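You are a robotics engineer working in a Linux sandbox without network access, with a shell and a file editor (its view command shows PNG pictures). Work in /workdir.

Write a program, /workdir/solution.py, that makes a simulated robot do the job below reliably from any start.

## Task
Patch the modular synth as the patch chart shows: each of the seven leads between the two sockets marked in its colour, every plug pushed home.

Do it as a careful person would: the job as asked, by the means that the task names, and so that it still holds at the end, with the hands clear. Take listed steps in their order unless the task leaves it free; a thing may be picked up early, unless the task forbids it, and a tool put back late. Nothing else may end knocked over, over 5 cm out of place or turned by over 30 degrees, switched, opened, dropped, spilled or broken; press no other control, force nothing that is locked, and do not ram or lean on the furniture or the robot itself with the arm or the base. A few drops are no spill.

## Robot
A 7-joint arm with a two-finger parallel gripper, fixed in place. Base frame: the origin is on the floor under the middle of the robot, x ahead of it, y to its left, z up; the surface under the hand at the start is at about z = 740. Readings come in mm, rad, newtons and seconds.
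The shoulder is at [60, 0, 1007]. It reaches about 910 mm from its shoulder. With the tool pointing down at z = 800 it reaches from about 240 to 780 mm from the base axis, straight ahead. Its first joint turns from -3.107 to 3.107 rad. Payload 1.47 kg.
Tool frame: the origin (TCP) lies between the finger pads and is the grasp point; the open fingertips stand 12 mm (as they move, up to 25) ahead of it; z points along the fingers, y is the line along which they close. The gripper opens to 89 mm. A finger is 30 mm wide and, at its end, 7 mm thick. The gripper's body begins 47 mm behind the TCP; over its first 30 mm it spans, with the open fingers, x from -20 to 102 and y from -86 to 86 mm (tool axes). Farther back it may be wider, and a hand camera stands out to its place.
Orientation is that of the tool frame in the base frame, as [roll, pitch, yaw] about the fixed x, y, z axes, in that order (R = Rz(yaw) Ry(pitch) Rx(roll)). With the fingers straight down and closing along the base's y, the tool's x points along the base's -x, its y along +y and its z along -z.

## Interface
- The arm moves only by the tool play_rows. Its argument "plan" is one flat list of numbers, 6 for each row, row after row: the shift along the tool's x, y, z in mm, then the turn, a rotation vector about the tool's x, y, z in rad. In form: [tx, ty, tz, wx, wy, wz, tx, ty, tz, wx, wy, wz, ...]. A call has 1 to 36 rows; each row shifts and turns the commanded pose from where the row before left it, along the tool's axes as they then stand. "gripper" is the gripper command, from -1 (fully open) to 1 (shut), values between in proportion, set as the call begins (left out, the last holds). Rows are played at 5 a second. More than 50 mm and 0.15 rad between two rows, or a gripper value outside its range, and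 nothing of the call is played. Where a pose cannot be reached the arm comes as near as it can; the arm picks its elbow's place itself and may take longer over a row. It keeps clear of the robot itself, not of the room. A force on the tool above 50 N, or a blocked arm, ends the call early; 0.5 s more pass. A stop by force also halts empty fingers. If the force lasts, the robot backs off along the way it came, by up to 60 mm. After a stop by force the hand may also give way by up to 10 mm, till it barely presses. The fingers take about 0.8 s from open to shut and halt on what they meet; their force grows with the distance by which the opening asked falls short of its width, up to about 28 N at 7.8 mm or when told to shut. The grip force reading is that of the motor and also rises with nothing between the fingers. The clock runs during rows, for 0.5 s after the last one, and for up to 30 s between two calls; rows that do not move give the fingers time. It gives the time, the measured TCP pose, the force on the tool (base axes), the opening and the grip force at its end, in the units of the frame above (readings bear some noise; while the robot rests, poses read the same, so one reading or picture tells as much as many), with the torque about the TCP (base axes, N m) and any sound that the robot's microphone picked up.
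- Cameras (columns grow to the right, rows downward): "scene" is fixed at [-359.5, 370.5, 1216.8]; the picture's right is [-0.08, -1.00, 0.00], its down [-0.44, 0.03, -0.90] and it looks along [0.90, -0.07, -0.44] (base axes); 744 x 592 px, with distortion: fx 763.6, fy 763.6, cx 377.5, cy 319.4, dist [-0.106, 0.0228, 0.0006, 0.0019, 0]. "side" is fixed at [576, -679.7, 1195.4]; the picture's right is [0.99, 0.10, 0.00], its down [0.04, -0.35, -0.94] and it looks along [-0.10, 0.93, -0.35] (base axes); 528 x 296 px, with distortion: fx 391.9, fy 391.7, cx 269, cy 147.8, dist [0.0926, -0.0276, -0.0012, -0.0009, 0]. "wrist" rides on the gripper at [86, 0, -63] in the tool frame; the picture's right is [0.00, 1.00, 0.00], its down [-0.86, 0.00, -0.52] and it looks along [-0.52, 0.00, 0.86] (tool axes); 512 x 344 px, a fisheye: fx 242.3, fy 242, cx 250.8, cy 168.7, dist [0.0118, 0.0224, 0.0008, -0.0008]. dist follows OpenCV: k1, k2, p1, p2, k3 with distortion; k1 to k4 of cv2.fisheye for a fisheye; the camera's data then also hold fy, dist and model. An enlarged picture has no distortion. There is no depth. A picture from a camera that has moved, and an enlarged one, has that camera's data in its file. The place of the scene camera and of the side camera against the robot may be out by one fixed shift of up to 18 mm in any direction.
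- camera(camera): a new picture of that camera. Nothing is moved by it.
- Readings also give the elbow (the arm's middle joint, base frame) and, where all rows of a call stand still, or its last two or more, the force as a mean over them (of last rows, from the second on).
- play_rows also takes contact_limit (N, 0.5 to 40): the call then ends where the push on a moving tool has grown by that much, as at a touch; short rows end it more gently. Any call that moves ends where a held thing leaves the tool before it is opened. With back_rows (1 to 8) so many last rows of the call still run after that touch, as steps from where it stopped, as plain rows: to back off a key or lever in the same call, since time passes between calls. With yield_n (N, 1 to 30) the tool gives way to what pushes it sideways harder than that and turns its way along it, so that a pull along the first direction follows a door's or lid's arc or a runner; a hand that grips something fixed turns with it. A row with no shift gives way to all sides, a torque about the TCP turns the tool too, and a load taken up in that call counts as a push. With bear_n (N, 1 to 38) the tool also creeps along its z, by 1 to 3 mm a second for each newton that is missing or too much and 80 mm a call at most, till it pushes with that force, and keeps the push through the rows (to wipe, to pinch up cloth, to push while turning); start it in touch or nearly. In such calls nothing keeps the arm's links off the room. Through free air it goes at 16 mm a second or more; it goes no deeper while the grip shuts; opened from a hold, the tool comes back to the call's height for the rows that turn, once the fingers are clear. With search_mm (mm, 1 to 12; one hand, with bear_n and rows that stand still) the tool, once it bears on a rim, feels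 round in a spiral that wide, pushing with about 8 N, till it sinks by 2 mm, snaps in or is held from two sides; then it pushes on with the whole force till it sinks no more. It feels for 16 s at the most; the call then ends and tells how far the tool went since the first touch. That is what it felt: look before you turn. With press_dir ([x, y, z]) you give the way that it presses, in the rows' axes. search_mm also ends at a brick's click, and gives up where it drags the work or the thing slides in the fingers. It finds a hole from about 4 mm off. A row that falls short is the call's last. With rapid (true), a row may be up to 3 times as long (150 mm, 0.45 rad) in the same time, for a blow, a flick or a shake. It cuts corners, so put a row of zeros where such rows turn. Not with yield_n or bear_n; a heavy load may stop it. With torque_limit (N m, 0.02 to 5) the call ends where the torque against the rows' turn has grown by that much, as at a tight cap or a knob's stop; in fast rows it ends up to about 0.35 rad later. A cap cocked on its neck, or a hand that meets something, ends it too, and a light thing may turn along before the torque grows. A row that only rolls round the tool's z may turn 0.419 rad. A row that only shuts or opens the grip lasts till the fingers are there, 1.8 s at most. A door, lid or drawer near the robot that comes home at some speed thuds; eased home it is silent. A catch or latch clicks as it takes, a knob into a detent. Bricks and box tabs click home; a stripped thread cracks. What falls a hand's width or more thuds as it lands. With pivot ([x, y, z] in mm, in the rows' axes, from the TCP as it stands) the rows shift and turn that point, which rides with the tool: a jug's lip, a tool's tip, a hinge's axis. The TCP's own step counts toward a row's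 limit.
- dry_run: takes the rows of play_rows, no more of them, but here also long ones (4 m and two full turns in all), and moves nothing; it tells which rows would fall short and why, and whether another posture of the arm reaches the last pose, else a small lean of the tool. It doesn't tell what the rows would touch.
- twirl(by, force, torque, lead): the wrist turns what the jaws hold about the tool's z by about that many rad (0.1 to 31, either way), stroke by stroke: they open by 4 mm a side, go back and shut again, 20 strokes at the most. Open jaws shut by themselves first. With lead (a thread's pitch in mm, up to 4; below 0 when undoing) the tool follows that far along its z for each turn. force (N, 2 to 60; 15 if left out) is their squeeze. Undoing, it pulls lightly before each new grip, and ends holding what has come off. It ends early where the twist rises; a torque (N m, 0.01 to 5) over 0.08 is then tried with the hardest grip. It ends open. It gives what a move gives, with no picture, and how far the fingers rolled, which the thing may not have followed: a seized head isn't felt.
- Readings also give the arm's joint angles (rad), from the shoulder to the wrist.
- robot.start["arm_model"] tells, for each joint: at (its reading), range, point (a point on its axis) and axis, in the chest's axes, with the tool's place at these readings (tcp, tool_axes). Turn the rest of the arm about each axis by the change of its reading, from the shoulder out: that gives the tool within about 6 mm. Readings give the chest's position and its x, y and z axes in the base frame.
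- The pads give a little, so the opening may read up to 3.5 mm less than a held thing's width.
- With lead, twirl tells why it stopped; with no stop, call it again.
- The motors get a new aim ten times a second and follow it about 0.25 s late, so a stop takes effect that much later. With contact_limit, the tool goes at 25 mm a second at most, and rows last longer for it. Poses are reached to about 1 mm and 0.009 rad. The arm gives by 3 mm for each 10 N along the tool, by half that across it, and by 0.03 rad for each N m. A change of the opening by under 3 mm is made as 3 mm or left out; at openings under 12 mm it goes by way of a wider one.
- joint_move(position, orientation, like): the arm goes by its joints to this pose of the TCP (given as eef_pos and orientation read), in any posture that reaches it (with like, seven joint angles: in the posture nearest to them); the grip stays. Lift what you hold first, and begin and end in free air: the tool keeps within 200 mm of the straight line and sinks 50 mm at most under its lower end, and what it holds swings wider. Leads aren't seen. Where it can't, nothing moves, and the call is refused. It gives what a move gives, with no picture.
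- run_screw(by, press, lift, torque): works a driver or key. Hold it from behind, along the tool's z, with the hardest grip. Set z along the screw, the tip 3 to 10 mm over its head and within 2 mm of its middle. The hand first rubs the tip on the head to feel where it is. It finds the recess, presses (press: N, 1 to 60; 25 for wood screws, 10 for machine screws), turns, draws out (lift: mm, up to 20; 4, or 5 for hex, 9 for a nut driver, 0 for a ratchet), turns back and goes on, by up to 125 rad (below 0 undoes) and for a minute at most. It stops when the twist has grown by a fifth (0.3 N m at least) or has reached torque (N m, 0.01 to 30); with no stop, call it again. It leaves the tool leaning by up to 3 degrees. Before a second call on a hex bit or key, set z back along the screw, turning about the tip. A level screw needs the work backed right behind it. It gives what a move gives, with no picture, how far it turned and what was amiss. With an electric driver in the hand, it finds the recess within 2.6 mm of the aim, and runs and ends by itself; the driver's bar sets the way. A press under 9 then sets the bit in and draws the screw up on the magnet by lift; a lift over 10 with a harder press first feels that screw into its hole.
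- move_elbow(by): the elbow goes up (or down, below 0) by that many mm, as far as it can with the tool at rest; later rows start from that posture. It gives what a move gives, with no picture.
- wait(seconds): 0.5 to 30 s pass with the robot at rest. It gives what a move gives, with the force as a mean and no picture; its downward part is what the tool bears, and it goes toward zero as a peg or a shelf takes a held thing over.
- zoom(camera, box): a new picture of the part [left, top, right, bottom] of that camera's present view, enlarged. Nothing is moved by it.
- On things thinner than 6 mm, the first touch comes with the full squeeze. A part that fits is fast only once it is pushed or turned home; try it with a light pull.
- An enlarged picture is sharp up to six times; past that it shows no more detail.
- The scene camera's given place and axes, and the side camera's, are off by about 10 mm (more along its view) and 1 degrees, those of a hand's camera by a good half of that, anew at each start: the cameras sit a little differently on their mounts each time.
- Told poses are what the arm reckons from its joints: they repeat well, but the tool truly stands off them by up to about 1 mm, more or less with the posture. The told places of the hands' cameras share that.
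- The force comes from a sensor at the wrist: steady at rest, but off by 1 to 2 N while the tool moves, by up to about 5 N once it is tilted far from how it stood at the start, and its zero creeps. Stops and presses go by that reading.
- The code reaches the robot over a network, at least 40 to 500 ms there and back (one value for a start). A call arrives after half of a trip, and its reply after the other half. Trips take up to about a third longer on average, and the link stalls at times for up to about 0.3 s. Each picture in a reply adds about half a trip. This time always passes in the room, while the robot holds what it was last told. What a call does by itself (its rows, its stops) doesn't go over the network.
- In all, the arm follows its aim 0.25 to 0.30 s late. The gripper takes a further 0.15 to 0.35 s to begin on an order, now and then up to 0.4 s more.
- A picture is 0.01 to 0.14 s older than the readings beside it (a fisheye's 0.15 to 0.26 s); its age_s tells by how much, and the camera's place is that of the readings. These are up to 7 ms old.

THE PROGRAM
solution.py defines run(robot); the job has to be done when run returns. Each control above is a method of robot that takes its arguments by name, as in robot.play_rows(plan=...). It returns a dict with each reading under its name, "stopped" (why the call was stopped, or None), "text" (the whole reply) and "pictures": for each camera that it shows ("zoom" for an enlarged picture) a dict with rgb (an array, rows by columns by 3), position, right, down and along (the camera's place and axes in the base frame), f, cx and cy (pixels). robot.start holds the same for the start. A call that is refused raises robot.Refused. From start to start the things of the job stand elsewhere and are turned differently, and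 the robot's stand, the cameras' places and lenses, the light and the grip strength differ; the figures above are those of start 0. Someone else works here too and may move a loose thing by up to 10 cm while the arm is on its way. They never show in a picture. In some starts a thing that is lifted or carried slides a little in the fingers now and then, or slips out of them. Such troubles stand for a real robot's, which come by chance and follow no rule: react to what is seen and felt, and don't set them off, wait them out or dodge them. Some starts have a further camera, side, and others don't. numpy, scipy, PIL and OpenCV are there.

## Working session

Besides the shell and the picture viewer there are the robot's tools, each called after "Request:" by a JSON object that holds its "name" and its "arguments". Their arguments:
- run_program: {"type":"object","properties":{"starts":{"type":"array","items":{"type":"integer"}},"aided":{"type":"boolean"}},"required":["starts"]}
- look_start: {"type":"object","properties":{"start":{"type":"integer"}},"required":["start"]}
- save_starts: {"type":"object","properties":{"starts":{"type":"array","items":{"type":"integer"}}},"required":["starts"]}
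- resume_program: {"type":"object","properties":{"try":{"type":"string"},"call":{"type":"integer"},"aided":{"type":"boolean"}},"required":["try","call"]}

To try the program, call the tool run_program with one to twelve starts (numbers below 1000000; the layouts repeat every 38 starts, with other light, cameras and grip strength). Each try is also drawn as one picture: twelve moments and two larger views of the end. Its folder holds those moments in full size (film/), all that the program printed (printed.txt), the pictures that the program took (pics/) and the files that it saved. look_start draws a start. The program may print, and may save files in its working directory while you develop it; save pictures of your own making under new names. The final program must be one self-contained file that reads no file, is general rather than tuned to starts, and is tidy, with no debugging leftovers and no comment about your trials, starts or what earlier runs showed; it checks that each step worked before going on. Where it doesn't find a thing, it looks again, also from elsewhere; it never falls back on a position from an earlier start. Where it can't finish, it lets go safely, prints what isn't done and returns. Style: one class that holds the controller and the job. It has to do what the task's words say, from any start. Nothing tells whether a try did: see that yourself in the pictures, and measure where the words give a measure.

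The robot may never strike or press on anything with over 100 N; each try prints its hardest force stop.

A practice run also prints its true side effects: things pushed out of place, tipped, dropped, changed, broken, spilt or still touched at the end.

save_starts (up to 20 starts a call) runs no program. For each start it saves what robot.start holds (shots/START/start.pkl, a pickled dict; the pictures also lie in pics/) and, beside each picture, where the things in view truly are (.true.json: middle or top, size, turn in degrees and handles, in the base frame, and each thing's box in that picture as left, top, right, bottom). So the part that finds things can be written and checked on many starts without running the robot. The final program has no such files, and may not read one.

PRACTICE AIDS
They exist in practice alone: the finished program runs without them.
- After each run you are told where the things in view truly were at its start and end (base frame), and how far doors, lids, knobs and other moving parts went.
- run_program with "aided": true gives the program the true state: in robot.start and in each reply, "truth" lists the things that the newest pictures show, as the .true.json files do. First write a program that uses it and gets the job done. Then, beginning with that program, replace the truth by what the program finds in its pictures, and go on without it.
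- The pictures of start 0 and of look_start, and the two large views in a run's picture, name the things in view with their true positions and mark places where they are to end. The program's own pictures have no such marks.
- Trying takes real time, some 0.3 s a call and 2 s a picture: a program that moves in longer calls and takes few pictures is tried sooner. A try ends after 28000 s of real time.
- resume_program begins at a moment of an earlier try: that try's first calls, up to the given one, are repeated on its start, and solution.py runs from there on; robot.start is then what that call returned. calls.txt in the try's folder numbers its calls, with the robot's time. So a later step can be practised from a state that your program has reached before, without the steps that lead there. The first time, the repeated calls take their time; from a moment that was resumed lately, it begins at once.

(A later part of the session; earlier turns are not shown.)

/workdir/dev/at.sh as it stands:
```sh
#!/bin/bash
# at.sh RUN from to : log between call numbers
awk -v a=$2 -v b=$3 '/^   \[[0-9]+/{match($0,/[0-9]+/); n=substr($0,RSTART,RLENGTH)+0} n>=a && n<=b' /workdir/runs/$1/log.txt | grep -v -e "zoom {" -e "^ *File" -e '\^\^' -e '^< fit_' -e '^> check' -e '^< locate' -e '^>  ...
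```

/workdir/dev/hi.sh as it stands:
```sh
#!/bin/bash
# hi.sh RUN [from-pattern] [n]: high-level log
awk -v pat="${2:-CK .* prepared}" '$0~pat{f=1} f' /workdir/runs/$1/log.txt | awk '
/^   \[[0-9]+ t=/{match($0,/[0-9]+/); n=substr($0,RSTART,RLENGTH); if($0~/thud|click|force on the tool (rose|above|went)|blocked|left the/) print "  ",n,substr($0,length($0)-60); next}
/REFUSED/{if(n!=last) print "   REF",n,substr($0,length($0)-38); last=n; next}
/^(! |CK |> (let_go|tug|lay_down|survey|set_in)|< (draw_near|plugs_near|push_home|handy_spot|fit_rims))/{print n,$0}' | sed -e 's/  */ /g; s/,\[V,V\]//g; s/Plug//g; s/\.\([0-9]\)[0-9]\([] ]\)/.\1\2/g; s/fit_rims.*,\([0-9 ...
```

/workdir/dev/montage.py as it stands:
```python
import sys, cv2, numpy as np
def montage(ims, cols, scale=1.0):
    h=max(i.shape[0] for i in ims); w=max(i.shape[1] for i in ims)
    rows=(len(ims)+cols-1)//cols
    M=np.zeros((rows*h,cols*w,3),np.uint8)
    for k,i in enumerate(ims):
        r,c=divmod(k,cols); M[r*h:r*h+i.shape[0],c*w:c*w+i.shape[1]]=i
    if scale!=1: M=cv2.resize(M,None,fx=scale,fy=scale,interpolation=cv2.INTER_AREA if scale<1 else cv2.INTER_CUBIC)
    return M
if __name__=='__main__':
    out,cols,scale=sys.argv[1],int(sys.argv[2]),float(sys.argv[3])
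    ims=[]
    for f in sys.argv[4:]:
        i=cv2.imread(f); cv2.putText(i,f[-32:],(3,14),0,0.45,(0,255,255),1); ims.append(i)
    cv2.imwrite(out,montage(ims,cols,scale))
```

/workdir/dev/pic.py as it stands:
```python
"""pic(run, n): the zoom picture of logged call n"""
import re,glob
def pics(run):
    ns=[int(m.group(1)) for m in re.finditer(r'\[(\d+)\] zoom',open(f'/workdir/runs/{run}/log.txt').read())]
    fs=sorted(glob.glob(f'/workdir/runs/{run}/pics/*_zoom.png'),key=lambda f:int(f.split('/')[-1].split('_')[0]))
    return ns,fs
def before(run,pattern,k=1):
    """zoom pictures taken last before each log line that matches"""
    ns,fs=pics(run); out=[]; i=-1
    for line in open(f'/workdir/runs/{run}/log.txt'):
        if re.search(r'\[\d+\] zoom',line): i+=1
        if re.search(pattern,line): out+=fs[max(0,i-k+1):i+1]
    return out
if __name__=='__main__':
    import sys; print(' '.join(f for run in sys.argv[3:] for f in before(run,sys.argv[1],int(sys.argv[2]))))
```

Request:
{"name": "run_program", "arguments": {"starts": [1,2,5,6,7,9,10,11]}}

```text
start 1: the program ran to its end; ended at 712 s after 472 calls; force stops 0; side effects: none; picture: runs/040_start1/film.png
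truly, at the start (base frame, mm): red patch lead middle [328.0, 577.0, 744.0]; red patch plug middle [381.0, 492.0, 745.0], turned -138.0 degrees; red patch plug middle [408.0, 523.0, 745.0], turned -50.0 degrees; yellow patch lead middle [671.0, -27.0, 742.0]; yellow patch plug middle [603.0, 46.0, 745.0], turned -148.0 degrees; yellow patch plug middle [641.0, 68.0, 745.0], turned -147.0 degrees; purple patch lead middle [867.0, 93.0, 742.0]; purple patch plug middle [790.0, 156.0, 745.0], turned -140.0 degrees; purple patch plug middle [825.0, 183.0, 745.0], turned -139.0 degrees; blue patch lead middle [307.0, 375.0, 742.0]; blue patch plug middle [372.0, 300.0, 745.0], turned -124.0 degrees; blue patch plug middle [398.0, 335.0, 745.0], turned -124.0 degrees; green patch lead middle [374.0, 606.0, 744.0]; green patch plug middle [451.0, 551.0, 745.0], turned -109.0 degrees; green patch plug middle [476.0, 585.0, 745.0], turned -131.0 degrees; orange patch lead middle [794.0, 31.0, 742.0]
truly, at the end (base frame, mm): red patch lead middle [518.0, 370.0, 825.0]; red patch plug middle [488.0, 411.0, 803.0], turned -138.0 degrees; red patch plug middle [506.0, 263.0, 756.0], turned -9.0 degrees; yellow patch lead middle [671.0, -28.0, 743.0]; yellow patch plug middle [603.0, 46.0, 745.0], turned -150.0 degrees; yellow patch plug middle [642.0, 68.0, 746.0], turned -150.0 degrees; purple patch lead middle [537.0, 392.0, 886.0]; purple patch plug middle [595.0, 321.0, 803.0], turned 81.0 degrees; purple patch plug middle [461.0, 433.0, 803.0], turned 46.0 degrees; blue patch lead middle [307.0, 375.0, 742.0]; blue patch plug middle [372.0, 300.0, 745.0], turned -124.0 degrees; blue patch plug middle [398.0, 335.0, 745.0], turned -127.0 degrees; green patch lead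 middle [348.0, 559.0, 744.0]; green patch plug middle [445.0, 548.0, 746.0], turned 95.0 degrees; green patch plug middle [445.0, 568.0, 746.0], turned 84.0 degrees; orange patch lead middle [794.0, 31.0, 743.0]
purple [1, 1] 248; red lead: the plug did not stay in its socket
red lead: no socket is seen
red lead: no socket is seen
red lead: the fingers met something beside the red plug
red lead: no socket is seen
red lead: no socket is seen
red [1, 0] 708; gave up
Not done: red, yellow, blue, green, orange, white

start 2: the program ran to its end; ended at 1123 s after 803 calls; force stops 0; side effects: none; picture: runs/040_start2/film.png
truly, at the start (base frame, mm): red patch lead middle [503.0, 220.0, 742.0]; red patch plug middle [466.0, 127.0, 745.0], turned 174.0 degrees; red patch plug middle [510.0, 121.0, 745.0], turned 174.0 degrees; yellow patch lead middle [351.0, -404.0, 742.0]; yellow patch plug middle [281.0, -333.0, 745.0], turned -146.0 degrees; yellow patch plug middle [319.0, -310.0, 745.0], turned -145.0 degrees; purple patch lead middle [605.0, -468.0, 742.0]; purple patch plug middle [563.0, -378.0, 745.0], turned -165.0 degrees; purple patch plug middle [606.0, -369.0, 745.0], turned -164.0 degrees; blue patch lead middle [319.0, 95.0, 742.0]; blue patch plug middle [320.0, -4.0, 745.0], turned -164.0 degrees; blue patch plug middle [362.0, 5.0, 745.0], turned -165.0 degrees; green patch lead middle [615.0, 213.0, 742.0]; green patch plug middle [577.0, 121.0, 745.0], turned 174.0 degrees; green patch plug middle [620.0, 114.0, 745.0], turned 174.0 degrees; orange patch lead middle [456.0, -494.0, 742.0]
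truly, at the end (base frame, mm): red patch lead middle [508.0, 0.0, 869.0]; red patch plug middle [481.0, -17.0, 803.0], turned -144.0 degrees; red patch plug middle [483.0, -52.0, 803.0], turned -18.0 degrees; yellow patch lead middle [509.0, -54.0, 866.0]; yellow patch plug middle [487.0, -122.0, 803.0], turned 23.0 degrees; yellow patch plug middle [442.0, -19.0, 803.0], turned -27.0 degrees; purple patch lead middle [521.0, -68.0, 872.0]; purple patch plug middle [489.0, -157.0, 803.0], turned 26.0 degrees; purple patch plug middle [479.0, 18.0, 803.0], turned -68.0 degrees; blue patch lead middle [464.0, -101.0, 894.0]; blue patch plug middle [444.0, -54.0, 803.0], turned -146.0 degrees; blue patch plug middle [450.0, -159.0, 803.0], turned -147.0 degrees; green patch lead middle [488.0, -178.0, 893.0]; green patch plug middle [448.0, -124.0, 803.0], turned 137.0 degrees; green patch plug middle [492.0, -227.0, 803.0], turned -137.0 degrees; orange patch lead middle [485.0, -199.0, 889.0]
purple [1, 1] 203; red [1, 1] 360; yellow [1, 1] 509; green [1, 1] 662; blue [1, 1] 818; orange [1, 1] 964; white [1, 1] 1112; All seven leads are patched.

start 5: the program ran to its end; ended at 1547 s after 999 calls; force stops 0; side effects: none; picture: runs/040_start5/film.png
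truly, at the start (base frame, mm): red patch lead middle [517.0, 242.0, 742.0]; red patch plug middle [484.0, 148.0, 745.0], turned 177.0 degrees; red patch plug middle [528.0, 143.0, 745.0], turned 176.0 degrees; yellow patch lead middle [297.0, -313.0, 742.0]; yellow patch plug middle [313.0, -214.0, 745.0], turned 160.0 degrees; yellow patch plug middle [354.0, -231.0, 745.0], turned 161.0 degrees; purple patch lead middle [523.0, -513.0, 744.0]; purple patch plug middle [538.0, -415.0, 745.0], turned -111.0 degrees; purple patch plug middle [572.0, -429.0, 745.0], turned 163.0 degrees; blue patch lead middle [367.0, 52.0, 742.0]; blue patch plug middle [351.0, -33.0, 745.0], turned 167.0 degrees; blue patch plug middle [393.0, -46.0, 745.0], turned 160.0 degrees; green patch lead middle [592.0, 229.0, 742.0]; green patch plug middle [598.0, 130.0, 745.0], turned -161.0 degrees; green patch plug middle [640.0, 142.0, 745.0], turned -161.0 degrees; orange patch lead middle [478.0, -487.0, 743.0]
truly, at the end (base frame, mm): red patch lead middle [492.0, 0.0, 838.0]; red patch plug middle [490.0, -29.0, 803.0], turned -138.0 degrees; red patch plug middle [490.0, -64.0, 803.0], turned -25.0 degrees; yellow patch lead middle [476.0, -49.0, 836.0]; yellow patch plug middle [491.0, -134.0, 803.0], turned 13.0 degrees; yellow patch plug middle [450.0, -29.0, 803.0], turned -20.0 degrees; purple patch lead middle [529.0, -82.0, 870.0]; purple patch plug middle [491.0, -169.0, 803.0], turned 24.0 degrees; purple patch plug middle [489.0, 6.0, 803.0], turned -68.0 degrees; blue patch lead middle [445.0, -123.0, 857.0]; blue patch plug middle [451.0, -64.0, 803.0], turned -130.0 degrees; blue patch plug middle [452.0, -169.0, 803.0], turned -148.0 degrees; green patch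 lead middle [500.0, -185.0, 889.0]; green patch plug middle [452.0, -134.0, 803.0], turned 136.0 degrees; green patch plug middle [492.0, -239.0, 803.0], turned -145.0 degrees; orange patch lead middle [496.0, -208.0, 878.0]
purple [1, 1] 213; red [1, 1] 380; yellow lead: the plug has turned in the fingers
yellow [1, 1] 641; green [1, 1] 815; blue lead: the blue plug could not be taken
blue [1, 1] 1220; orange [1, 1] 1373; white [1, 1] 1534; All seven leads are patched.

start 6: the program ran to its end; ended at 1284 s after 845 calls; force stops 2, the hardest at 197 N; side effects: none; picture: runs/040_start6/film.png
truly, at the start (base frame, mm): red patch lead middle [249.0, 567.0, 742.0]; red patch plug middle [310.0, 489.0, 745.0], turned -127.0 degrees; red patch plug middle [338.0, 523.0, 745.0], turned -127.0 degrees; yellow patch lead middle [603.0, -13.0, 742.0]; yellow patch plug middle [519.0, 40.0, 745.0], turned -133.0 degrees; yellow patch plug middle [550.0, 71.0, 745.0], turned -132.0 degrees; purple patch lead middle [851.0, 142.0, 742.0]; purple patch plug middle [752.0, 150.0, 745.0], turned -105.0 degrees; purple patch plug middle [765.0, 193.0, 745.0], turned -104.0 degrees; blue patch lead middle [263.0, 274.0, 742.0]; blue patch plug middle [324.0, 196.0, 745.0], turned -127.0 degrees; blue patch plug middle [352.0, 230.0, 745.0], turned -127.0 degrees; green patch lead middle [341.0, 654.0, 742.0]; green patch plug middle [413.0, 584.0, 745.0], turned -118.0 degrees; green patch plug middle [436.0, 622.0, 745.0], turned -118.0 degrees; orange patch lead middle [698.0, 23.0, 742.0]
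truly, at the end (base frame, mm): red patch lead middle [486.0, 428.0, 878.0]; red patch plug middle [446.0, 404.0, 803.0], turned -134.0 degrees; red patch plug middle [472.0, 381.0, 803.0], turned -98.0 degrees; yellow patch lead middle [508.0, 385.0, 864.0]; yellow patch plug middle [525.0, 334.0, 803.0], turned 45.0 degrees; yellow patch plug middle [420.0, 374.0, 803.0], turned 13.0 degrees; purple patch lead middle [499.0, 389.0, 883.0]; purple patch plug middle [551.0, 311.0, 803.0], turned 80.0 degrees; purple patch plug middle [420.0, 427.0, 803.0], turned 45.0 degrees; blue patch lead middle [502.0, 339.0, 890.0]; blue patch plug middle [447.0, 351.0, 803.0], turned -173.0 degrees; blue patch plug middle [525.0, 282.0, 803.0], turned -103.0 degrees; green patch lead middle [567.0, 303.0, 892.0]; green patch plug middle [499.0, 305.0, 803.0], turned -159.0 degrees; green patch plug middle [604.0, 265.0, 803.0], turned -109.0 degrees; orange patch lead middle [587.0, 286.0, 878.0]
purple [1, 1] 241; red lead: the force on the tool passed its limit at 197 N (the readings are from after the stop); the commanded pose is now the measured one
red [1, 1] 448; yellow [1, 1] 614; green [1, 1] 775; blue [1, 1] 938; orange [1, 1] 1090; white [1, 1] 1276; All seven leads are patched.

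start 7: the program ran to its end; ended at 1018 s after 788 calls; force stops 0; side effects: none; picture: runs/040_start7/film.png
truly, at the start (base frame, mm): red patch lead middle [243.0, 594.0, 742.0]; red patch plug middle [291.0, 508.0, 745.0], turned -135.0 degrees; red patch plug middle [324.0, 537.0, 745.0], turned -136.0 degrees; yellow patch lead middle [464.0, 113.0, 742.0]; yellow patch plug middle [388.0, 177.0, 745.0], turned -140.0 degrees; yellow patch plug middle [423.0, 204.0, 745.0], turned -139.0 degrees; purple patch lead middle [800.0, 183.0, 742.0]; purple patch plug middle [703.0, 204.0, 745.0], turned -113.0 degrees; purple patch plug middle [722.0, 244.0, 745.0], turned -112.0 degrees; blue patch lead middle [188.0, 296.0, 742.0]; blue patch plug middle [280.0, 260.0, 745.0], turned -93.0 degrees; blue patch plug middle [287.0, 303.0, 745.0], turned -100.0 degrees; green patch lead middle [287.0, 666.0, 742.0]; green patch plug middle [375.0, 618.0, 745.0], turned -103.0 degrees; green patch plug middle [387.0, 660.0, 745.0], turned -103.0 degrees; orange patch lead middle [709.0, 52.0, 742.0]
truly, at the end (base frame, mm): red patch lead middle [461.0, 469.0, 881.0]; red patch plug middle [424.0, 448.0, 803.0], turned -142.0 degrees; red patch plug middle [447.0, 422.0, 803.0], turned -135.0 degrees; yellow patch lead middle [480.0, 420.0, 873.0]; yellow patch plug middle [494.0, 369.0, 803.0], turned 39.0 degrees; yellow patch plug middle [395.0, 421.0, 803.0], turned -2.0 degrees; purple patch lead middle [474.0, 425.0, 884.0]; purple patch plug middle [517.0, 343.0, 803.0], turned 75.0 degrees; purple patch plug middle [400.0, 473.0, 803.0], turned 39.0 degrees; blue patch lead middle [470.0, 375.0, 892.0]; blue patch plug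 middle [418.0, 395.0, 803.0], turned -179.0 degrees; blue patch plug middle [488.0, 317.0, 803.0], turned -110.0 degrees; green patch lead middle [530.0, 330.0, 893.0]; green patch plug middle [465.0, 343.0, 803.0], turned -167.0 degrees; green patch plug middle [564.0, 291.0, 803.0], turned -114.0 degrees; orange patch lead middle [549.0, 313.0, 880.0]
purple [1, 1] 177; red [1, 1] 310; yellow [1, 1] 443; green [1, 1] 598; blue [1, 1] 738; orange [1, 1] 880; white [1, 1] 1012; All seven leads are patched.

start 9: the program ran to its end; ended at 584 s after 405 calls; force stops 0; side effects: none; picture: runs/040_start9/film.png
truly, at the start (base frame, mm): red patch lead middle [464.0, 294.0, 744.0]; red patch plug middle [462.0, 195.0, 745.0], turned -44.0 degrees; red patch plug middle [505.0, 202.0, 745.0], turned 13.0 degrees; yellow patch lead middle [421.0, -251.0, 742.0]; yellow patch plug middle [347.0, -184.0, 745.0], turned -143.0 degrees; yellow patch plug middle [384.0, -158.0, 745.0], turned -135.0 degrees; purple patch lead middle [713.0, -409.0, 742.0]; purple patch plug middle [648.0, -332.0, 745.0], turned -150.0 degrees; purple patch plug middle [687.0, -312.0, 745.0], turned -149.0 degrees; blue patch lead middle [337.0, 193.0, 742.0]; blue patch plug middle [293.0, 104.0, 745.0], turned 168.0 degrees; blue patch plug middle [335.0, 94.0, 745.0], turned 167.0 degrees; green patch lead middle [580.0, 282.0, 742.0]; green patch plug middle [558.0, 184.0, 745.0], turned -176.0 degrees; green patch plug middle [602.0, 184.0, 745.0], turned -176.0 degrees; orange patch lead middle [461.0, -475.0, 742.0]
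truly, at the end (base frame, mm): red patch lead middle [545.0, 19.0, 885.0]; red patch plug middle [521.0, 58.0, 803.0], turned 145.0 degrees; red patch plug middle [506.0, 26.0, 803.0], turned 163.0 degrees; yellow patch lead middle [336.0, -156.0, 744.0]; yellow patch plug middle [375.0, -82.0, 746.0], turned -64.0 degrees; yellow patch plug middle [323.0, -58.0, 748.0], turned -126.0 degrees; purple patch lead middle [521.0, 3.0, 884.0]; purple patch plug middle [461.0, -69.0, 803.0], turned 3.0 degrees; purple patch plug middle [536.0, 89.0, 803.0], turned -34.0 degrees; blue patch lead middle [337.0, 193.0, 742.0]; blue patch plug middle [293.0, 104.0, 745.0], turned 168.0 degrees; blue patch plug middle [335.0, 94.0, 745.0], turned 167.0 degrees; green patch lead middle [580.0, 282.0, 742.0]; green patch plug middle [558.0, 184.0, 745.0], turned -176.0 degrees; green patch plug middle [602.0, 184.0, 745.0], turned -176.0 degrees; orange patch lead middle [461.0, -475.0, 742.0]
purple [1, 1] 217; red [1, 1] 374; yellow lead: the plug slipped out of the fingers
yellow lead: the fingers did not close on the yellow plug's barrel
yellow lead: the fingers met something beside the yellow plug
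yellow lead: the fingers did not close on the yellow plug's barrel
yellow lead: the fingers met something beside the yellow plug
yellow lead: the plug slipped out of the fingers
yellow [0, 0] 580; gave up
Not done: yellow, blue, green, orange, white

start 10: the program ran to its end; ended at 1320 s after 844 calls; force stops 0; side effects: none; picture: runs/040_start10/film.png
truly, at the start (base frame, mm): red patch lead middle [210.0, 701.0, 744.0]; red patch plug middle [220.0, 606.0, 745.0], turned -160.0 degrees; red patch plug middle [246.0, 609.0, 745.0], turned -168.0 degrees; yellow patch lead middle [505.0, 98.0, 742.0]; yellow patch plug middle [440.0, 174.0, 745.0], turned -150.0 degrees; yellow patch plug middle [479.0, 194.0, 745.0], turned -149.0 degrees; purple patch lead middle [732.0, 222.0, 742.0]; purple patch plug middle [640.0, 261.0, 745.0], turned -123.0 degrees; purple patch plug middle [666.0, 297.0, 745.0], turned -123.0 degrees; blue patch lead middle [114.0, 393.0, 742.0]; blue patch plug middle [195.0, 336.0, 745.0], turned -109.0 degrees; blue patch plug middle [212.0, 376.0, 745.0], turned -111.0 degrees; green patch lead middle [259.0, 730.0, 744.0]; green patch plug middle [323.0, 653.0, 745.0], turned -127.0 degrees; green patch plug middle [348.0, 688.0, 745.0], turned -140.0 degrees; orange patch lead middle [643.0, 104.0, 742.0]
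truly, at the end (base frame, mm): red patch lead middle [423.0, 531.0, 877.0]; red patch plug middle [379.0, 510.0, 803.0], turned -130.0 degrees; red patch plug middle [404.0, 486.0, 803.0], turned -131.0 degrees; yellow patch lead middle [438.0, 487.0, 862.0]; yellow patch plug middle [453.0, 436.0, 803.0], turned 51.0 degrees; yellow patch plug middle [352.0, 482.0, 803.0], turned -5.0 degrees; purple patch lead middle [434.0, 493.0, 882.0]; purple patch plug middle [478.0, 411.0, 803.0], turned 62.0 degrees; purple patch plug middle [354.0, 535.0, 803.0], turned 41.0 degrees; blue patch lead middle [432.0, 444.0, 889.0]; blue patch plug middle [376.0, 458.0, 803.0], turned -175.0 degrees; blue patch plug middle [451.0, 384.0, 803.0], turned -106.0 degrees; green patch lead middle [492.0, 412.0, 880.0]; green patch plug middle [426.0, 408.0, 803.0], turned 134.0 degrees; green patch plug middle [528.0, 362.0, 803.0], turned 83.0 degrees; orange patch lead middle [515.0, 392.0, 854.0]
purple [1, 1] 211; red [1, 1] 376; yellow [1, 1] 551; green lead: the fingers met something beside the green plug
green [1, 1] 798; blue [1, 1] 959; orange [1, 1] 1126; white lead: the arm fell short of its pose
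white [1, 0] 1312; Not done: white

start 11: the program ran to its end; ended at 1323 s after 924 calls; force stops 0; side effects: none; picture: runs/040_start11/film.png
truly, at the start (base frame, mm): red patch lead middle [472.0, 241.0, 742.0]; red patch plug middle [432.0, 151.0, 745.0], turned 172.0 degrees; red patch plug middle [476.0, 142.0, 745.0], turned 172.0 degrees; yellow patch lead middle [314.0, -339.0, 742.0]; yellow patch plug middle [275.0, -247.0, 745.0], turned -167.0 degrees; yellow patch plug middle [319.0, -239.0, 745.0], turned -166.0 degrees; purple patch lead middle [525.0, -500.0, 742.0]; purple patch plug middle [493.0, -406.0, 745.0], turned -171.0 degrees; purple patch plug middle [536.0, -401.0, 745.0], turned -171.0 degrees; blue patch lead middle [269.0, 66.0, 742.0]; blue patch plug middle [307.0, -25.0, 745.0], turned -142.0 degrees; blue patch plug middle [343.0, 0.0, 745.0], turned -142.0 degrees; green patch lead middle [617.0, 206.0, 742.0]; green patch plug middle [545.0, 137.0, 745.0], turned 150.0 degrees; green patch plug middle [582.0, 113.0, 745.0], turned 150.0 degrees; orange patch lead middle [445.0, -499.0, 742.0]
truly, at the end (base frame, mm): red patch lead middle [426.0, 1.0, 835.0]; red patch plug middle [450.0, -17.0, 803.0], turned -137.0 degrees; red patch plug middle [453.0, -52.0, 803.0], turned -24.0 degrees; yellow patch lead middle [476.0, -53.0, 874.0]; yellow patch plug middle [458.0, -122.0, 803.0], turned 17.0 degrees; yellow patch plug middle [411.0, -20.0, 803.0], turned 15.0 degrees; purple patch lead middle [483.0, -65.0, 880.0]; purple patch plug middle [461.0, -156.0, 803.0], turned 36.0 degrees; purple patch plug middle [447.0, 18.0, 803.0], turned 6.0 degrees; blue patch lead middle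 [440.0, -99.0, 891.0]; blue patch plug middle [414.0, -55.0, 803.0], turned -147.0 degrees; blue patch plug middle [422.0, -160.0, 803.0], turned -136.0 degrees; green patch lead middle [479.0, -151.0, 874.0]; green patch plug middle [419.0, -125.0, 803.0], turned -138.0 degrees; green patch plug middle [467.0, -226.0, 803.0], turned -86.0 degrees; orange patch lead middle [470.0, -190.0, 869.0]
purple [1, 1] 196; red lead: the red plug could not be taken
red [1, 1] 584; yellow [1, 1] 736; green [1, 1] 880; blue [1, 1] 1038; orange [1, 1] 1168; white [1, 1] 1314; All seven leads are patched.
```

```bash
cd /workdir; grep -n "passed its limit" runs/040_start6/log.txt | cut -c1-60; n=$(grep -m1 "passed its limit" runs/040_start6/log.txt | sed 's/^ *\[\([0-9]*\).*/\1/'); Q=1 dev/at.sh 040_start6 $((n-26)) $((n+8)) | cut -c1-170; ls runs/040_start6/*.jpg | head
```

```text
439:   [242 t=369.2] joint_move 0  p=[445.2, 207.9, 811.5] F
440:! lay_down Failed: the force on the tool passed its limi
441:! take Failed: the force on the tool passed its limit at
442:! plug_in Failed: the force on the tool passed its limit
450:   [246 t=374.0] joint_move 0  p=[444.2, 209.3, 811.8] F
451:! lay_down Failed: the force on the tool passed its limi
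 [216] r 6 {bear: 22} p=[436.1 395.5 838.1] F=[-0.8 -1.8 21.8] w=6.4 q=[1.3 0.9 -0.4 2.4 0.3 -1.4 0.3] 
 [217] r 1 p=[436.2 395.6 838.1] F=[1.0 -0.4 14.2] w=6.4 q=[1.3 0.9 -0.4 2.4 0.3 -1.4 0.3] 
 [218] r 3 {g: 0.51} p=[436.2 395.6 838.1] F=[0.8 0.1 0.2] w=22.0 q=[1.3 0.9 -0.4 2.4 0.3 -1.4 0.3] 
< push_home True
> withdraw
 [219] r 1 p=[402.5 369.9 842.7] F=[1.1 0.1 0.1] w=22.0 q=[1.3 0.8 -0.4 2.6 0.3 -1.4 0.3] 
 [220] jm p=[354.9 331.8 870.2] F=[0.8 0.2 0.0] w=22.0 q=[1.2 0.0 -0.0 2.8 0.9 -0.4 -0.4] 
 [221] jm p=[352.1 330.0 872.6] F=[0.6 0.4 0.2] w=22.0 q=[1.2 -0.0 -0.0 2.8 0.9 -0.4 -0.5] 
> plug_in red
> take red
> locate red
> plugs_near red [393.48 240.56 753.1 ]
 [223] jm p=[347.7 213.1 958.8] F=[0.2 0.4 0.3] w=22.0 q=[0.6 -0.6 0.0 2.7 -0.0 0.8 -0.0] 
 [224] r 1 p=[347.9 213.7 958.0] F=[0.5 0.3 0.1] w=22.0 q=[0.6 -0.6 0.0 2.7 -0.0 0.8 -0.0] 
 [226] jm p=[419.3 260.1 944.1] F=[-0.1 0.6 0.0] w=22.0 q=[0.6 0.1 0.1 2.0 0.0 1.3 0.5] 
 [227] r 1 p=[419.4 260.1 944.1] F=[-0.1 0.8 0.0] w=22.0 q=[0.6 0.1 0.1 2.0 0.0 1.3 0.5] 
< plugs_near [[Plug([434.78 305.37 751.94],[-0.53 -0.28 -0.8 ]),[V,V]]]
 [229] jm p=[414.0 296.1 832.6] F=[0.4 0.4 0.2] w=22.0 q=[0.6 0.1 0.1 2.4 -0.1 0.5 0.3] 
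< draw_near [Plug([434.78 305.37 751.94],[-0.53 -0.28 -0.8 ]),Grip(45,-1,12,0)]
> grasp red Plug([434.78 305.37 751.94],[-0.53 -0.28 -0.8 ]) Grip(45,-1,12,0)
 [230] r 1 p=[414.0 295.8 832.5] F=[0.3 0.3 0.1] w=22.0 q=[0.6 0.1 0.1 2.4 -0.1 0.5 0.3] 
> seen_anew red Plug([434.78 305.37 751.94],[-0.53 -0.28 -0.8 ]) 1.00
< seen_anew Plug([434. 304.27 749.33],[-0.41 -0.25 -0.88])
 [232] r 4 p=[410.8 291.1 785.1] F=[0.4 0.4 0.0] w=22.0 q=[0.7 0.2 -0.0 2.5 -0.2 0.1 0.4] 
 [233] r 2 p=[418.4 295.9 780.6] F=[0.4 0.0 0.5] w=22.0 q=[0.7 0.2 -0.0 2.5 -0.2 0.1 0.4] 
> seen_anew red Plug([434. 304.27 749.33],[-0.41 -0.25 -0.88]) 2.00
! seen_anew Failed: the red plug is not where it was
 [235] r 5 {lim: 3.0} p=[422.8 298.5 778.0] F=[0.1 0.2 0.0] w=22.0 q=[0.7 0.2 -0.0 2.5 -0.2 0.1 0.4] 
> close_on red Plug([ 3.19 -0. 30.66],[-0.71 0. 0.71]) Grip(45,-1,12,0)
 [236] r 2 {g: 1.0} p=[422.8 298.5 778.0] F=[0.5 0.1 0.1] w=11.2 q=[0.7 0.2 -0.0 2.5 -0.2 0.1 0.4] 
 [237] r 2 p=[417.6 294.9 832.3] F=[0.6 0.3 0.1] w=10.8 q=[0.7 0.1 0.0 2.5 -0.2 0.3 0.3] 
> lay_down red
> handy_spot red
< handy_spot Plug([448.22 189.24 745.35],[ 0.17 -0.98 0. ])
 [238] r 1 p=[416.9 294.9 865.0] F=[0.5 0.2 0.1] w=10.8 q=[0.7 -0.0 0.0 2.5 -0.1 0.4 0.3] 
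 [239] jm p=[426.9 261.3 960.1] F=[0.1 0.4 0.0] w=10.8 q=[0.7 -0.2 0.0 2.3 -0.3 0.9 -0.1] 
 [240] jm p=[444.3 209.2 939.4] F=[-0.5 0.3 -0.7] w=11.2 q=[0.9 0.2 -0.1 1.9 -0.6 1.5 -0.6] 
 [241] jm p=[443.5 208.6 858.9] F=[-0.4 -0.2 -1.0] w=11.2 q=[0.9 0.4 -0.1 2.0 -0.6 1.4 -0.6] 
 [242] jm p=[445.2 207.9 811.5] F=[-0.2 0.3 0.0] w=10.8 q=[0.9 0.5 -0.1 2.0 -0.6 1.3 -0.6] the force on the tool passed its limit at 197 N (the readin
! lay_down Failed: the force on the tool passed its limit at 197 N (the readings are from after the stop); the commanded pose is now the measured one
! take Failed: the force on the tool passed its limit at 197 N (the readings are from after the stop); the commanded pose is now the measured one
! plug_in Failed: the force on the tool passed its limit at 197 N (the readings are from after the stop); the commanded pose is now the measured one
> let_go red
 [243] r 1 p=[444.1 208.7 830.9] F=[-0.3 0.3 -0.5] w=10.8 q=[0.9 0.4 -0.1 2.0 -0.6 1.3 -0.6] 
> lay_down red
> handy_spot red
< handy_spot Plug([448.22 189.24 745.35],[ 0.17 -0.98 0. ])
 [244] r 1 p=[444.4 208.9 866.0] F=[-0.4 0.7 -0.3] w=10.8 q=[0.9 0.4 -0.1 2.0 -0.6 1.4 -0.7] 
 [245] jm p=[444.2 208.7 859.1] F=[-0.5 0.4 -0.3] w=10.8 q=[0.9 0.4 -0.1 2.0 -0.6 1.4 -0.7] 
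 [246] jm p=[444.2 209.3 811.8] F=[-1.6 0.1 3.2] w=10.8 q=[0.9 0.5 -0.1 2.0 -0.6 1.3 -0.6] the force on the tool passed its limit at 183 N (the readin
! lay_down Failed: the force on the tool passed its limit at 183 N (the readings are from after the stop); the commanded pose is now the measured one
> release
 [247] r 3 {g: 0.51} p=[444.1 209.2 811.9] F=[-0.3 0.5 -0.4] w=21.6 q=[0.9 0.5 -0.1 2.0 -0.6 1.3 -0.6] 
 [248] r 3 p=[440.5 230.2 872.6] F=[-0.5 0.4 -0.5] w=21.6 q=[0.9 0.4 -0.1 1.9 -0.6 1.4 -0.7] 
> plug_in red
> take red
> locate red
> plugs_near red [450.01 180.54 740. ]
 [250] jm p=[400.7 161.2 946.0] F=[-0.1 -0.3 0.5] w=21.6 q=[0.4 -0.5 0.0 2.6 -0.0 0.7 -0.2] 
runs/040_start6/d_0115_withdraw.jpg
runs/040_start6/d_0159_withdraw.jpg
runs/040_start6/d_0222_withdraw.jpg
runs/040_start6/d_0249_let_go.jpg
runs/040_start6/d_0298_withdraw.jpg
runs/040_start6/d_0355_withdraw.jpg
runs/040_start6/d_0409_withdraw.jpg
runs/040_start6/d_0467_withdraw.jpg
runs/040_start6/d_0510_withdraw.jpg
runs/040_start6/d_0567_withdraw.jpg
```

```bash
cd /workdir; dev/hi.sh 040_start1 'CK .* purple' 70; ls runs/040_start1/n_*
```

```text
 CK 154 purple
160 < plugs_near [[([413.8 513.7 745.1 ],[ 0.6 -0.7 -0.0])],[([386.9 483.1 745.0],[ 0.6 -0.7 -0. ])]]
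163 < draw_near [([386.9 483.1 745.0],[ 0.6 -0.7 -0. ]),Grip(75,-1,28,0)]
   rims 1.0
185 > set_in red [1,1] 0.61
   rims 1.6 1.8 1.7
205 < push_home True
213 < plugs_near [[([501.6 270.8 749.2],[-0.4 -0.6 -0.6])]]
215 < draw_near [([501.6 270.8 749.2],[-0.4 -0.6 -0.6]),Grip(75,-1,28,0)]
   rims 1.2
232 > set_in red [1,2] 0.78
   rims 1.9 1.8 1.5
257 < push_home False
260 ! push_home Failed: the plug did not stay in its socket
260 ! plug_in Failed: the plug did not stay in its socket
260 > let_go red
271 < plugs_near [[([511.4 378.2 795.3],[-0.9 -0.2 -0.1])]]
271 > tug red [545.5 388.6 800.3]
296 < plugs_near [[([434.8 330.3 749.4],[-0.7 -0.0 -0.6])],[([484.5 408.8 795.5],[-0. -0. -1.])]]
299 < draw_near [([434.8 330.3 749.4],[-0.7 -0.0 -0.6]),Grip(75,-1,28,0)]
   rims 1.5
317 > set_in red [1,2] 0.95
   rims 1.8
319 ! find_socket Failed: no socket is seen
319 ! set_in Failed: no socket is seen
319 ! plug_in Failed: no socket is seen
319 > let_go red
324 > lay_down red
324 < handy_spot ([408.8 242.4 745.4],[-0.1 -0.9 0. ])
338 < plugs_near [[([424.2 282.6 748.7],[-0.6 -0.5 -0.5])]]
341 < draw_near [([424.2 282.6 748.7],[-0.6 -0.5 -0.5]),Grip(79,-1,28,0)]
   rims 0.7
358 > set_in red [1,2] 0.78
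   rims 1.7
360 ! find_socket Failed: no socket is seen
360 ! set_in Failed: no socket is seen
360 ! plug_in Failed: no socket is seen
360 > let_go red
365 > lay_down red
365 < handy_spot ([408.8 242.4 745.4],[-0.5 -0.8 0. ])
379 < plugs_near [[([451.9 308.1 749.6],[-0.6 -0.3 -0.6])]]
381 < draw_near [([451.9 308.1 749.6],[-0.6 -0.3 -0.6]),Grip(75,-1,28,35)]
387 ! grasp Failed: the fingers met something beside the red plug
387 ! take Failed: the fingers met something beside the red plug
387 ! plug_in Failed: the fingers met something beside the red plug
387 > let_go red
397 < plugs_near [[([452.5 307.5 750.2],[-0.6 -0.3 -0.7 ])]]
400 < draw_near [([452.5 307.5 750.2],[-0.6 -0.3 -0.7 ]),Grip(75,-1,28,-15)]
   rims 1.3
415 > set_in red [1,2] 0.78
   rims 1.8
417 ! find_socket Failed: no socket is seen
417 ! set_in Failed: no socket is seen
417 ! plug_in Failed: no socket is seen
417 > let_go red
422 > lay_down red
422 < handy_spot ([451.1 228.1 745.4],[-0.7 -0.6 0. ])
436 < plugs_near [[([468.2 267.3 748.3],[-0.6 -0.5 -0.5])]]
439 < draw_near [([468.2 267.3 748.3],[-0.6 -0.5 -0.5]),Grip(75,-1,28,0)]
   rims 1.2
453 > set_in red [1,2] 0.61
   rims 1.8
455 ! find_socket Failed: no socket is seen
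455 ! set_in Failed: no socket is seen
455 ! plug_in Failed: no socket is seen
455 > let_go red
460 > lay_down red
460 < handy_spot ([493.5 213.7 745.4],[-0.5 -0.8 0. ])
468 CK 469 red
runs/040_start1/n_0261_f_push_home.jpg
runs/040_start1/n_0262_w_push_home.jpg
runs/040_start1/n_0322_f_set_in.jpg
runs/040_start1/n_0323_w_set_in.jpg
runs/040_start1/n_0363_f_set_in.jpg
runs/040_start1/n_0364_w_set_in.jpg
runs/040_start1/n_0388_f_grasp.jpg
runs/040_start1/n_0389_w_grasp.jpg
runs/040_start1/n_0420_f_set_in.jpg
runs/040_start1/n_0421_w_set_in.jpg
runs/040_start1/n_0458_f_set_in.jpg
runs/040_start1/n_0459_w_set_in.jpg
```

```bash
cd /workdir; dev/at.sh 040_start1 232 262; python3 dev/montage.py dev/out/m.png 3 0.7 $(python3 dev/pic.py '^> push_home \[1,2' 1 040_start1) runs/040_start1/n_026* $(python3 dev/pic.py '^! find_socket' 2 040_start1 | cut -d' ' -f1-2) runs/040_start1/n_0322_f_set_in.jpg
```

```text
 [232] r 4 p=[515.5 387.5 856.0] F=[0.2 -0.1 -0.2] w=10.3 
< bring [[1,2],0.78]
> set_in red [1,2] 0.78
< check_held True held Plug([-15.6 -0.6 30.77],[-0.9 -0.01 0.43])
 [234] r 3 p=[515.0 387.0 843.8] F=[0.0 -0.3 0.2] w=10.3 
> find_socket [1,2]
< find_socket [530.72 401.94 792.93]
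< check_held True held Plug([-15.58 -0.6 30.7 ],[-0.9 -0.01 0.43])
 [237] r 3 p=[515.0 387.1 835.4] F=[0.2 -0.4 0.2] w=10.3 
 [238] r 3 p=[515.0 387.1 836.5] F=[0.1 0.3 0.2] w=10.3 
 [239] r 3 p=[514.4 386.8 835.4] F=[0.1 -0.1 -0.3] w=10.3 
 [240] r 8 {lim: 3.0} p=[514.6 386.7 828.0] F=[0.2 0.1 0.0] w=10.3 
 [241] r 7 {lim: 8} p=[514.8 387.4 824.2] F=[1.5 0.9 5.1] w=10.3 
< check_held True held Plug([-15.83 -0.6 30.82],[-0.91 -0.01 0.42])
< set_in [530.72 401.94 792.93]
> push_home [1,2] [530.72 401.94 792.93] 0.78
 [243] r 3 {g: 0.42} p=[514.8 387.4 824.3] F=[0.3 -0.1 0.4] w=26.2 
 [244] r 4 p=[518.6 391.5 841.5] F=[0.3 0.1 -0.4] w=26.2 
 [245] r 3 p=[519.7 392.7 844.7] F=[0.3 -0.1 0.1] w=26.2 
 [246] r 2 {g: 1.0} p=[519.6 392.8 844.7] F=[0.1 0.3 0.2] w=10.3 
 [247] r 3 {g: 0.42} p=[519.7 391.7 844.7] F=[0.2 0.5 0.0] w=26.2 
 [248] r 3 p=[518.9 392.9 847.6] F=[0.0 0.2 0.0] w=26.2 
 [249] r 3 p=[518.7 391.8 847.7] F=[0.5 -0.1 -0.1] w=26.2 
 [250] r 2 {g: 1.0} p=[519.1 391.6 847.8] F=[0.3 -0.2 0.7] w=5.3 
 [251] r 6 {bear: 14} p=[520.7 393.5 845.5] F=[0.5 0.2 14.4] w=0.0 
 [252] r 6 {bear: 22} p=[521.4 393.7 844.6] F=[-1.7 -1.2 22.4] w=0.0 
 [253] r 6 {bear: 30} p=[521.3 393.3 844.1] F=[-4.7 -4.8 30.6] w=0.0 
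 [254] r 6 {bear: 38} p=[520.8 392.8 842.8] F=[-3.4 -2.7 37.8] w=0.0 
 [255] r 8 {bear: 38} p=[520.6 391.7 841.5] F=[-4.0 -3.7 37.9] w=0.0 
 [256] r 1 p=[520.7 392.1 842.0] F=[-1.9 -2.7 29.4] w=0.0 
 [257] r 3 {g: 0.42} p=[517.5 389.7 821.7] F=[-0.2 0.0 0.4] w=25.8 
< push_home False
> push_home [1,2] [530.72 401.94 792.93] 0.78
 [258] r 3 {g: 0.51} p=[517.4 389.8 821.8] F=[-0.4 -0.1 0.3] w=22.0 
 [259] r 3 p=[519.4 392.1 844.9] F=[0.0 0.0 0.2] w=22.0 
 [260] r 2 {g: 1.0} p=[519.3 392.1 844.8] F=[0.0 0.1 0.2] w=0.0 
! push_home Failed: the plug did not stay in its socket
! plug_in Failed: the plug did not stay in its socket
> let_go red
> release
```

View /workdir/dev/out/m.png

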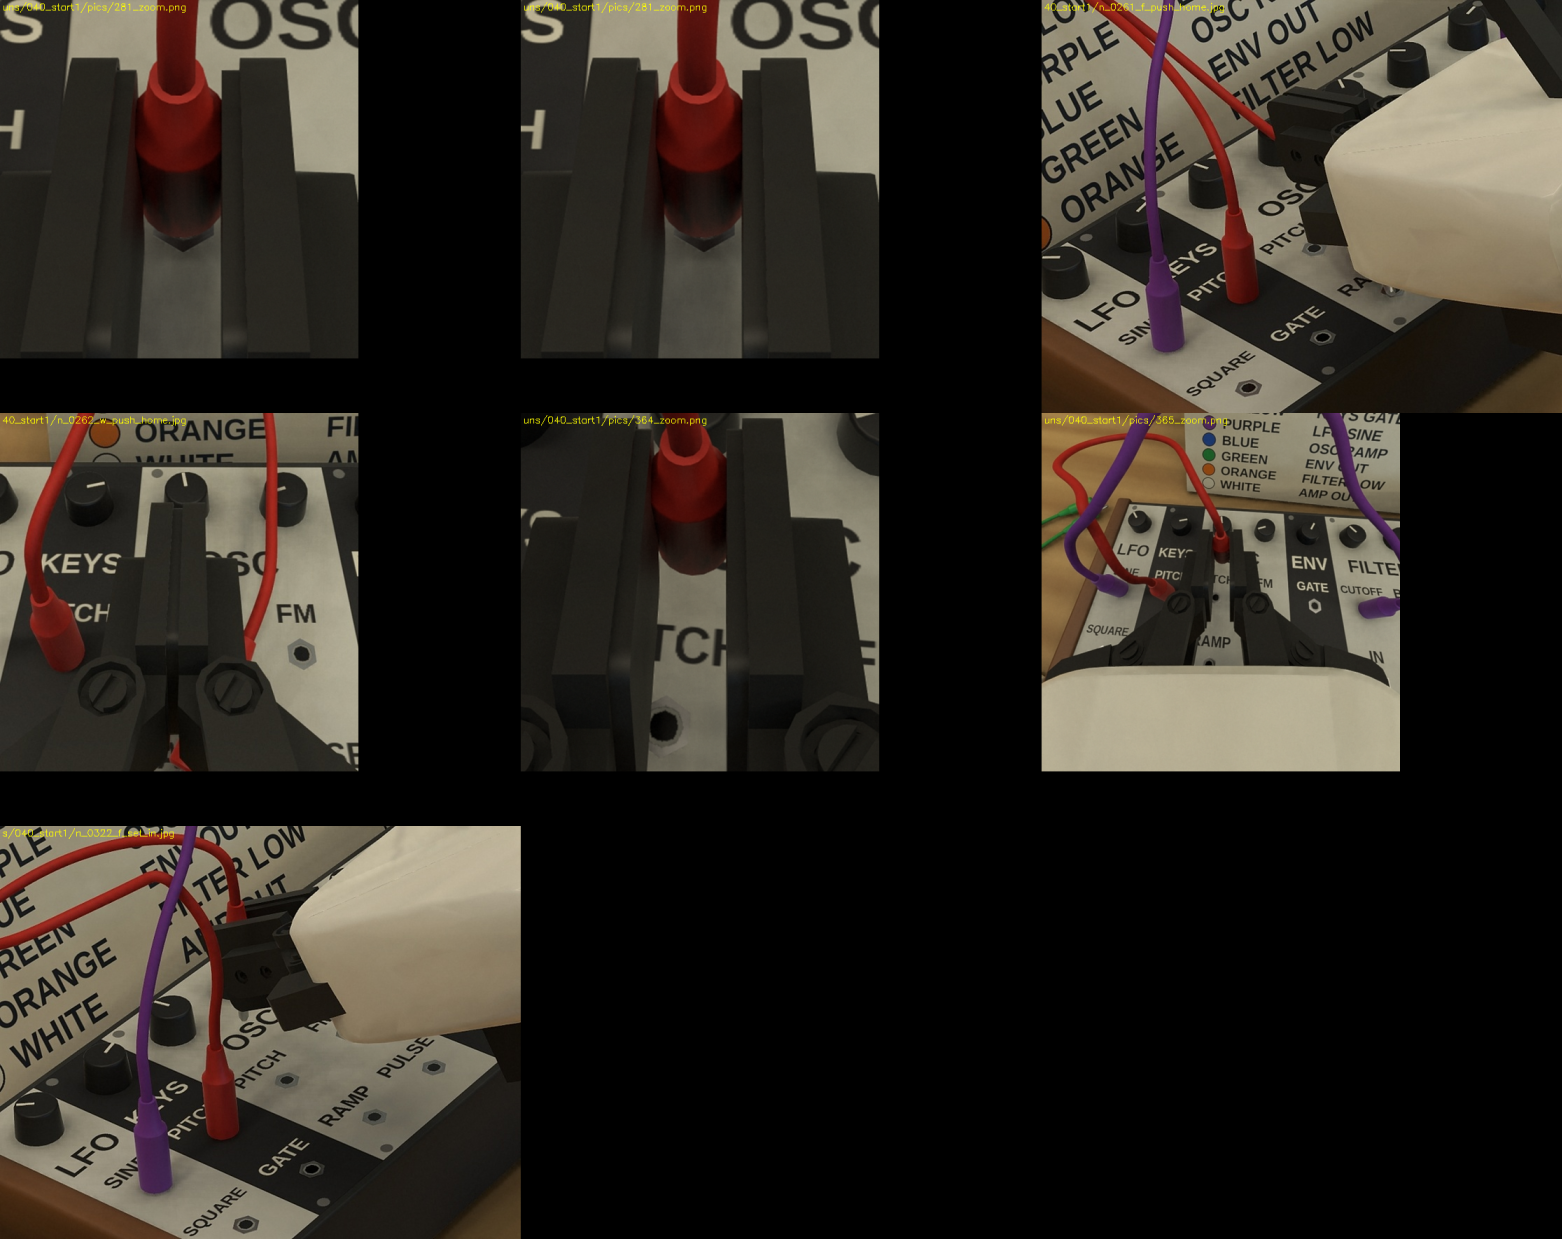

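```bash
cd /workdir; dev/hi.sh 040_start9 'CK .* red' 50; ls runs/040_start9/n_*;  python3 dev/montage.py dev/out/m.png 4 0.62 $(python3 dev/pic.py '^< draw_near' 1 040_start9 | cut -d' ' -f5-8) $(ls runs/040_start9/n_* | head -8)
```

```text
 CK 247 red
254 < plugs_near [[([ 376.8 -149.7 745.2],[-0.5 0.8 -0. ])],[([ 340.5 -174.9 745.4],[-0.5 0.8 -0. ])]]
256 < draw_near [([ 340.5 -174.9 745.4],[-0.5 0.8 -0. ]),Grip(75,-1,28,0)]
   rims 1.1
 267 hing left the tool; the commanded pose is now the measured o 
267 ! hoist Failed: the plug slipped out of the fingers
267 ! lay_out Failed: the plug slipped out of the fingers
267 ! bring Failed: the plug slipped out of the fingers
267 ! plug_in Failed: the plug slipped out of the fingers
267 > let_go yellow
277 < plugs_near [[([ 400.4 -109.3 745.2],[ 0.1 0.9 -0.2])],[([ 396.5 -141.6 746.0],[-0.4 0.8 0.0])]]
279 < draw_near [([ 396.5 -141.6 746.0],[-0.4 0.8 0.0]),Grip(75,-1,28,-8)]
283 ! seen_anew Failed: the yellow plug is not where it was
287 ! close_on Failed: the fingers did not close on the yellow plug's barrel
287 ! grasp Failed: the fingers did not close on the yellow plug's barrel
287 ! take Failed: the fingers did not close on the yellow plug's barrel
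287 ! plug_in Failed: the fingers did not close on the yellow plug's barrel
287 > let_go yellow
298 < plugs_near [[([ 386.1 -109.7 745.5],[-0.0 1. -0.0])],[([ 402.8 -138.6 745.5],[-0.3 0.9 0. ])]]
300 < draw_near [([ 386.1 -109.7 745.5],[-0.0 1. -0.0]),Grip(75,-1,28,0)]
306 ! grasp Failed: the fingers met something beside the yellow plug
306 ! take Failed: the fingers met something beside the yellow plug
306 ! plug_in Failed: the fingers met something beside the yellow plug
306 > let_go yellow
317 < plugs_near [[([ 386.3 -112.0 751.7],[0.0 0.9 0.2])],[([ 402.1 -140.9 749.4],[-0.3 0.9 0.1])]]
320 < draw_near [([ 386.3 -112.0 751.7],[0.0 0.9 0.2]),Grip(105,1,4,-15)]
327 ! close_on Failed: the fingers did not close on the yellow plug's barrel
327 ! grasp Failed: the fingers did not close on the yellow plug's barrel
327 ! take Failed: the fingers did not close on the yellow plug's barrel
327 ! plug_in Failed: the fingers did not close on the yellow plug's barrel
327 > let_go yellow
338 < plugs_near [[([ 401.2 -139.5 745.8],[-0.3 0.9 0.0])],[([ 387.9 -110.9 745.3],[ 0.0 1. -0. ])]]
341 < draw_near [([ 387.9 -110.9 745.3],[ 0.0 1. -0. ]),Grip(79,-1,28,0)]
347 ! grasp Failed: the fingers met something beside the yellow plug
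347 ! take Failed: the fingers met something beside the yellow plug
347 ! plug_in Failed: the fingers met something beside the yellow plug
347 > let_go yellow
358 < plugs_near [[([ 389.2 -112.2 750.1],[0.0 0.9 0.2])],[([ 402.3 -141.1 748.1],[-0.3 0.9 0.1])]]
360 < draw_near [([ 402.3 -141.1 748.1],[-0.3 0.9 0.1]),Grip(120,1,16,-8)]
369 > lay_down yellow
369 < handy_spot ([335.1 -93.6 745.5],[0.1 0.9 0. ])
379 < plugs_near [[([329.8 -83.6 745.3],[-0.0 1. -0. ])]]
382 < draw_near [([329.8 -83.6 745.3],[-0.0 1. -0. ]),Grip(75,-1,28,0)]
   rims 1.1
 396 hing left the tool; the commanded pose is now the measured o 
396 ! hoist Failed: the plug slipped out of the fingers
396 ! lay_out Failed: the plug slipped out of the fingers
396 ! bring Failed: the plug slipped out of the fingers
396 ! plug_in Failed: the plug slipped out of the fingers
396 > let_go yellow
runs/040_start9/n_0268_f_bring.jpg
runs/040_start9/n_0269_w_bring.jpg
runs/040_start9/n_0288_f_grasp.jpg
runs/040_start9/n_0289_w_grasp.jpg
runs/040_start9/n_0307_f_grasp.jpg
runs/040_start9/n_0308_w_grasp.jpg
runs/040_start9/n_0328_f_grasp.jpg
runs/040_start9/n_0329_w_grasp.jpg
runs/040_start9/n_0348_f_grasp.jpg
runs/040_start9/n_0349_w_grasp.jpg
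runs/040_start9/n_0397_f_bring.jpg
runs/040_start9/n_0398_w_bring.jpg
```

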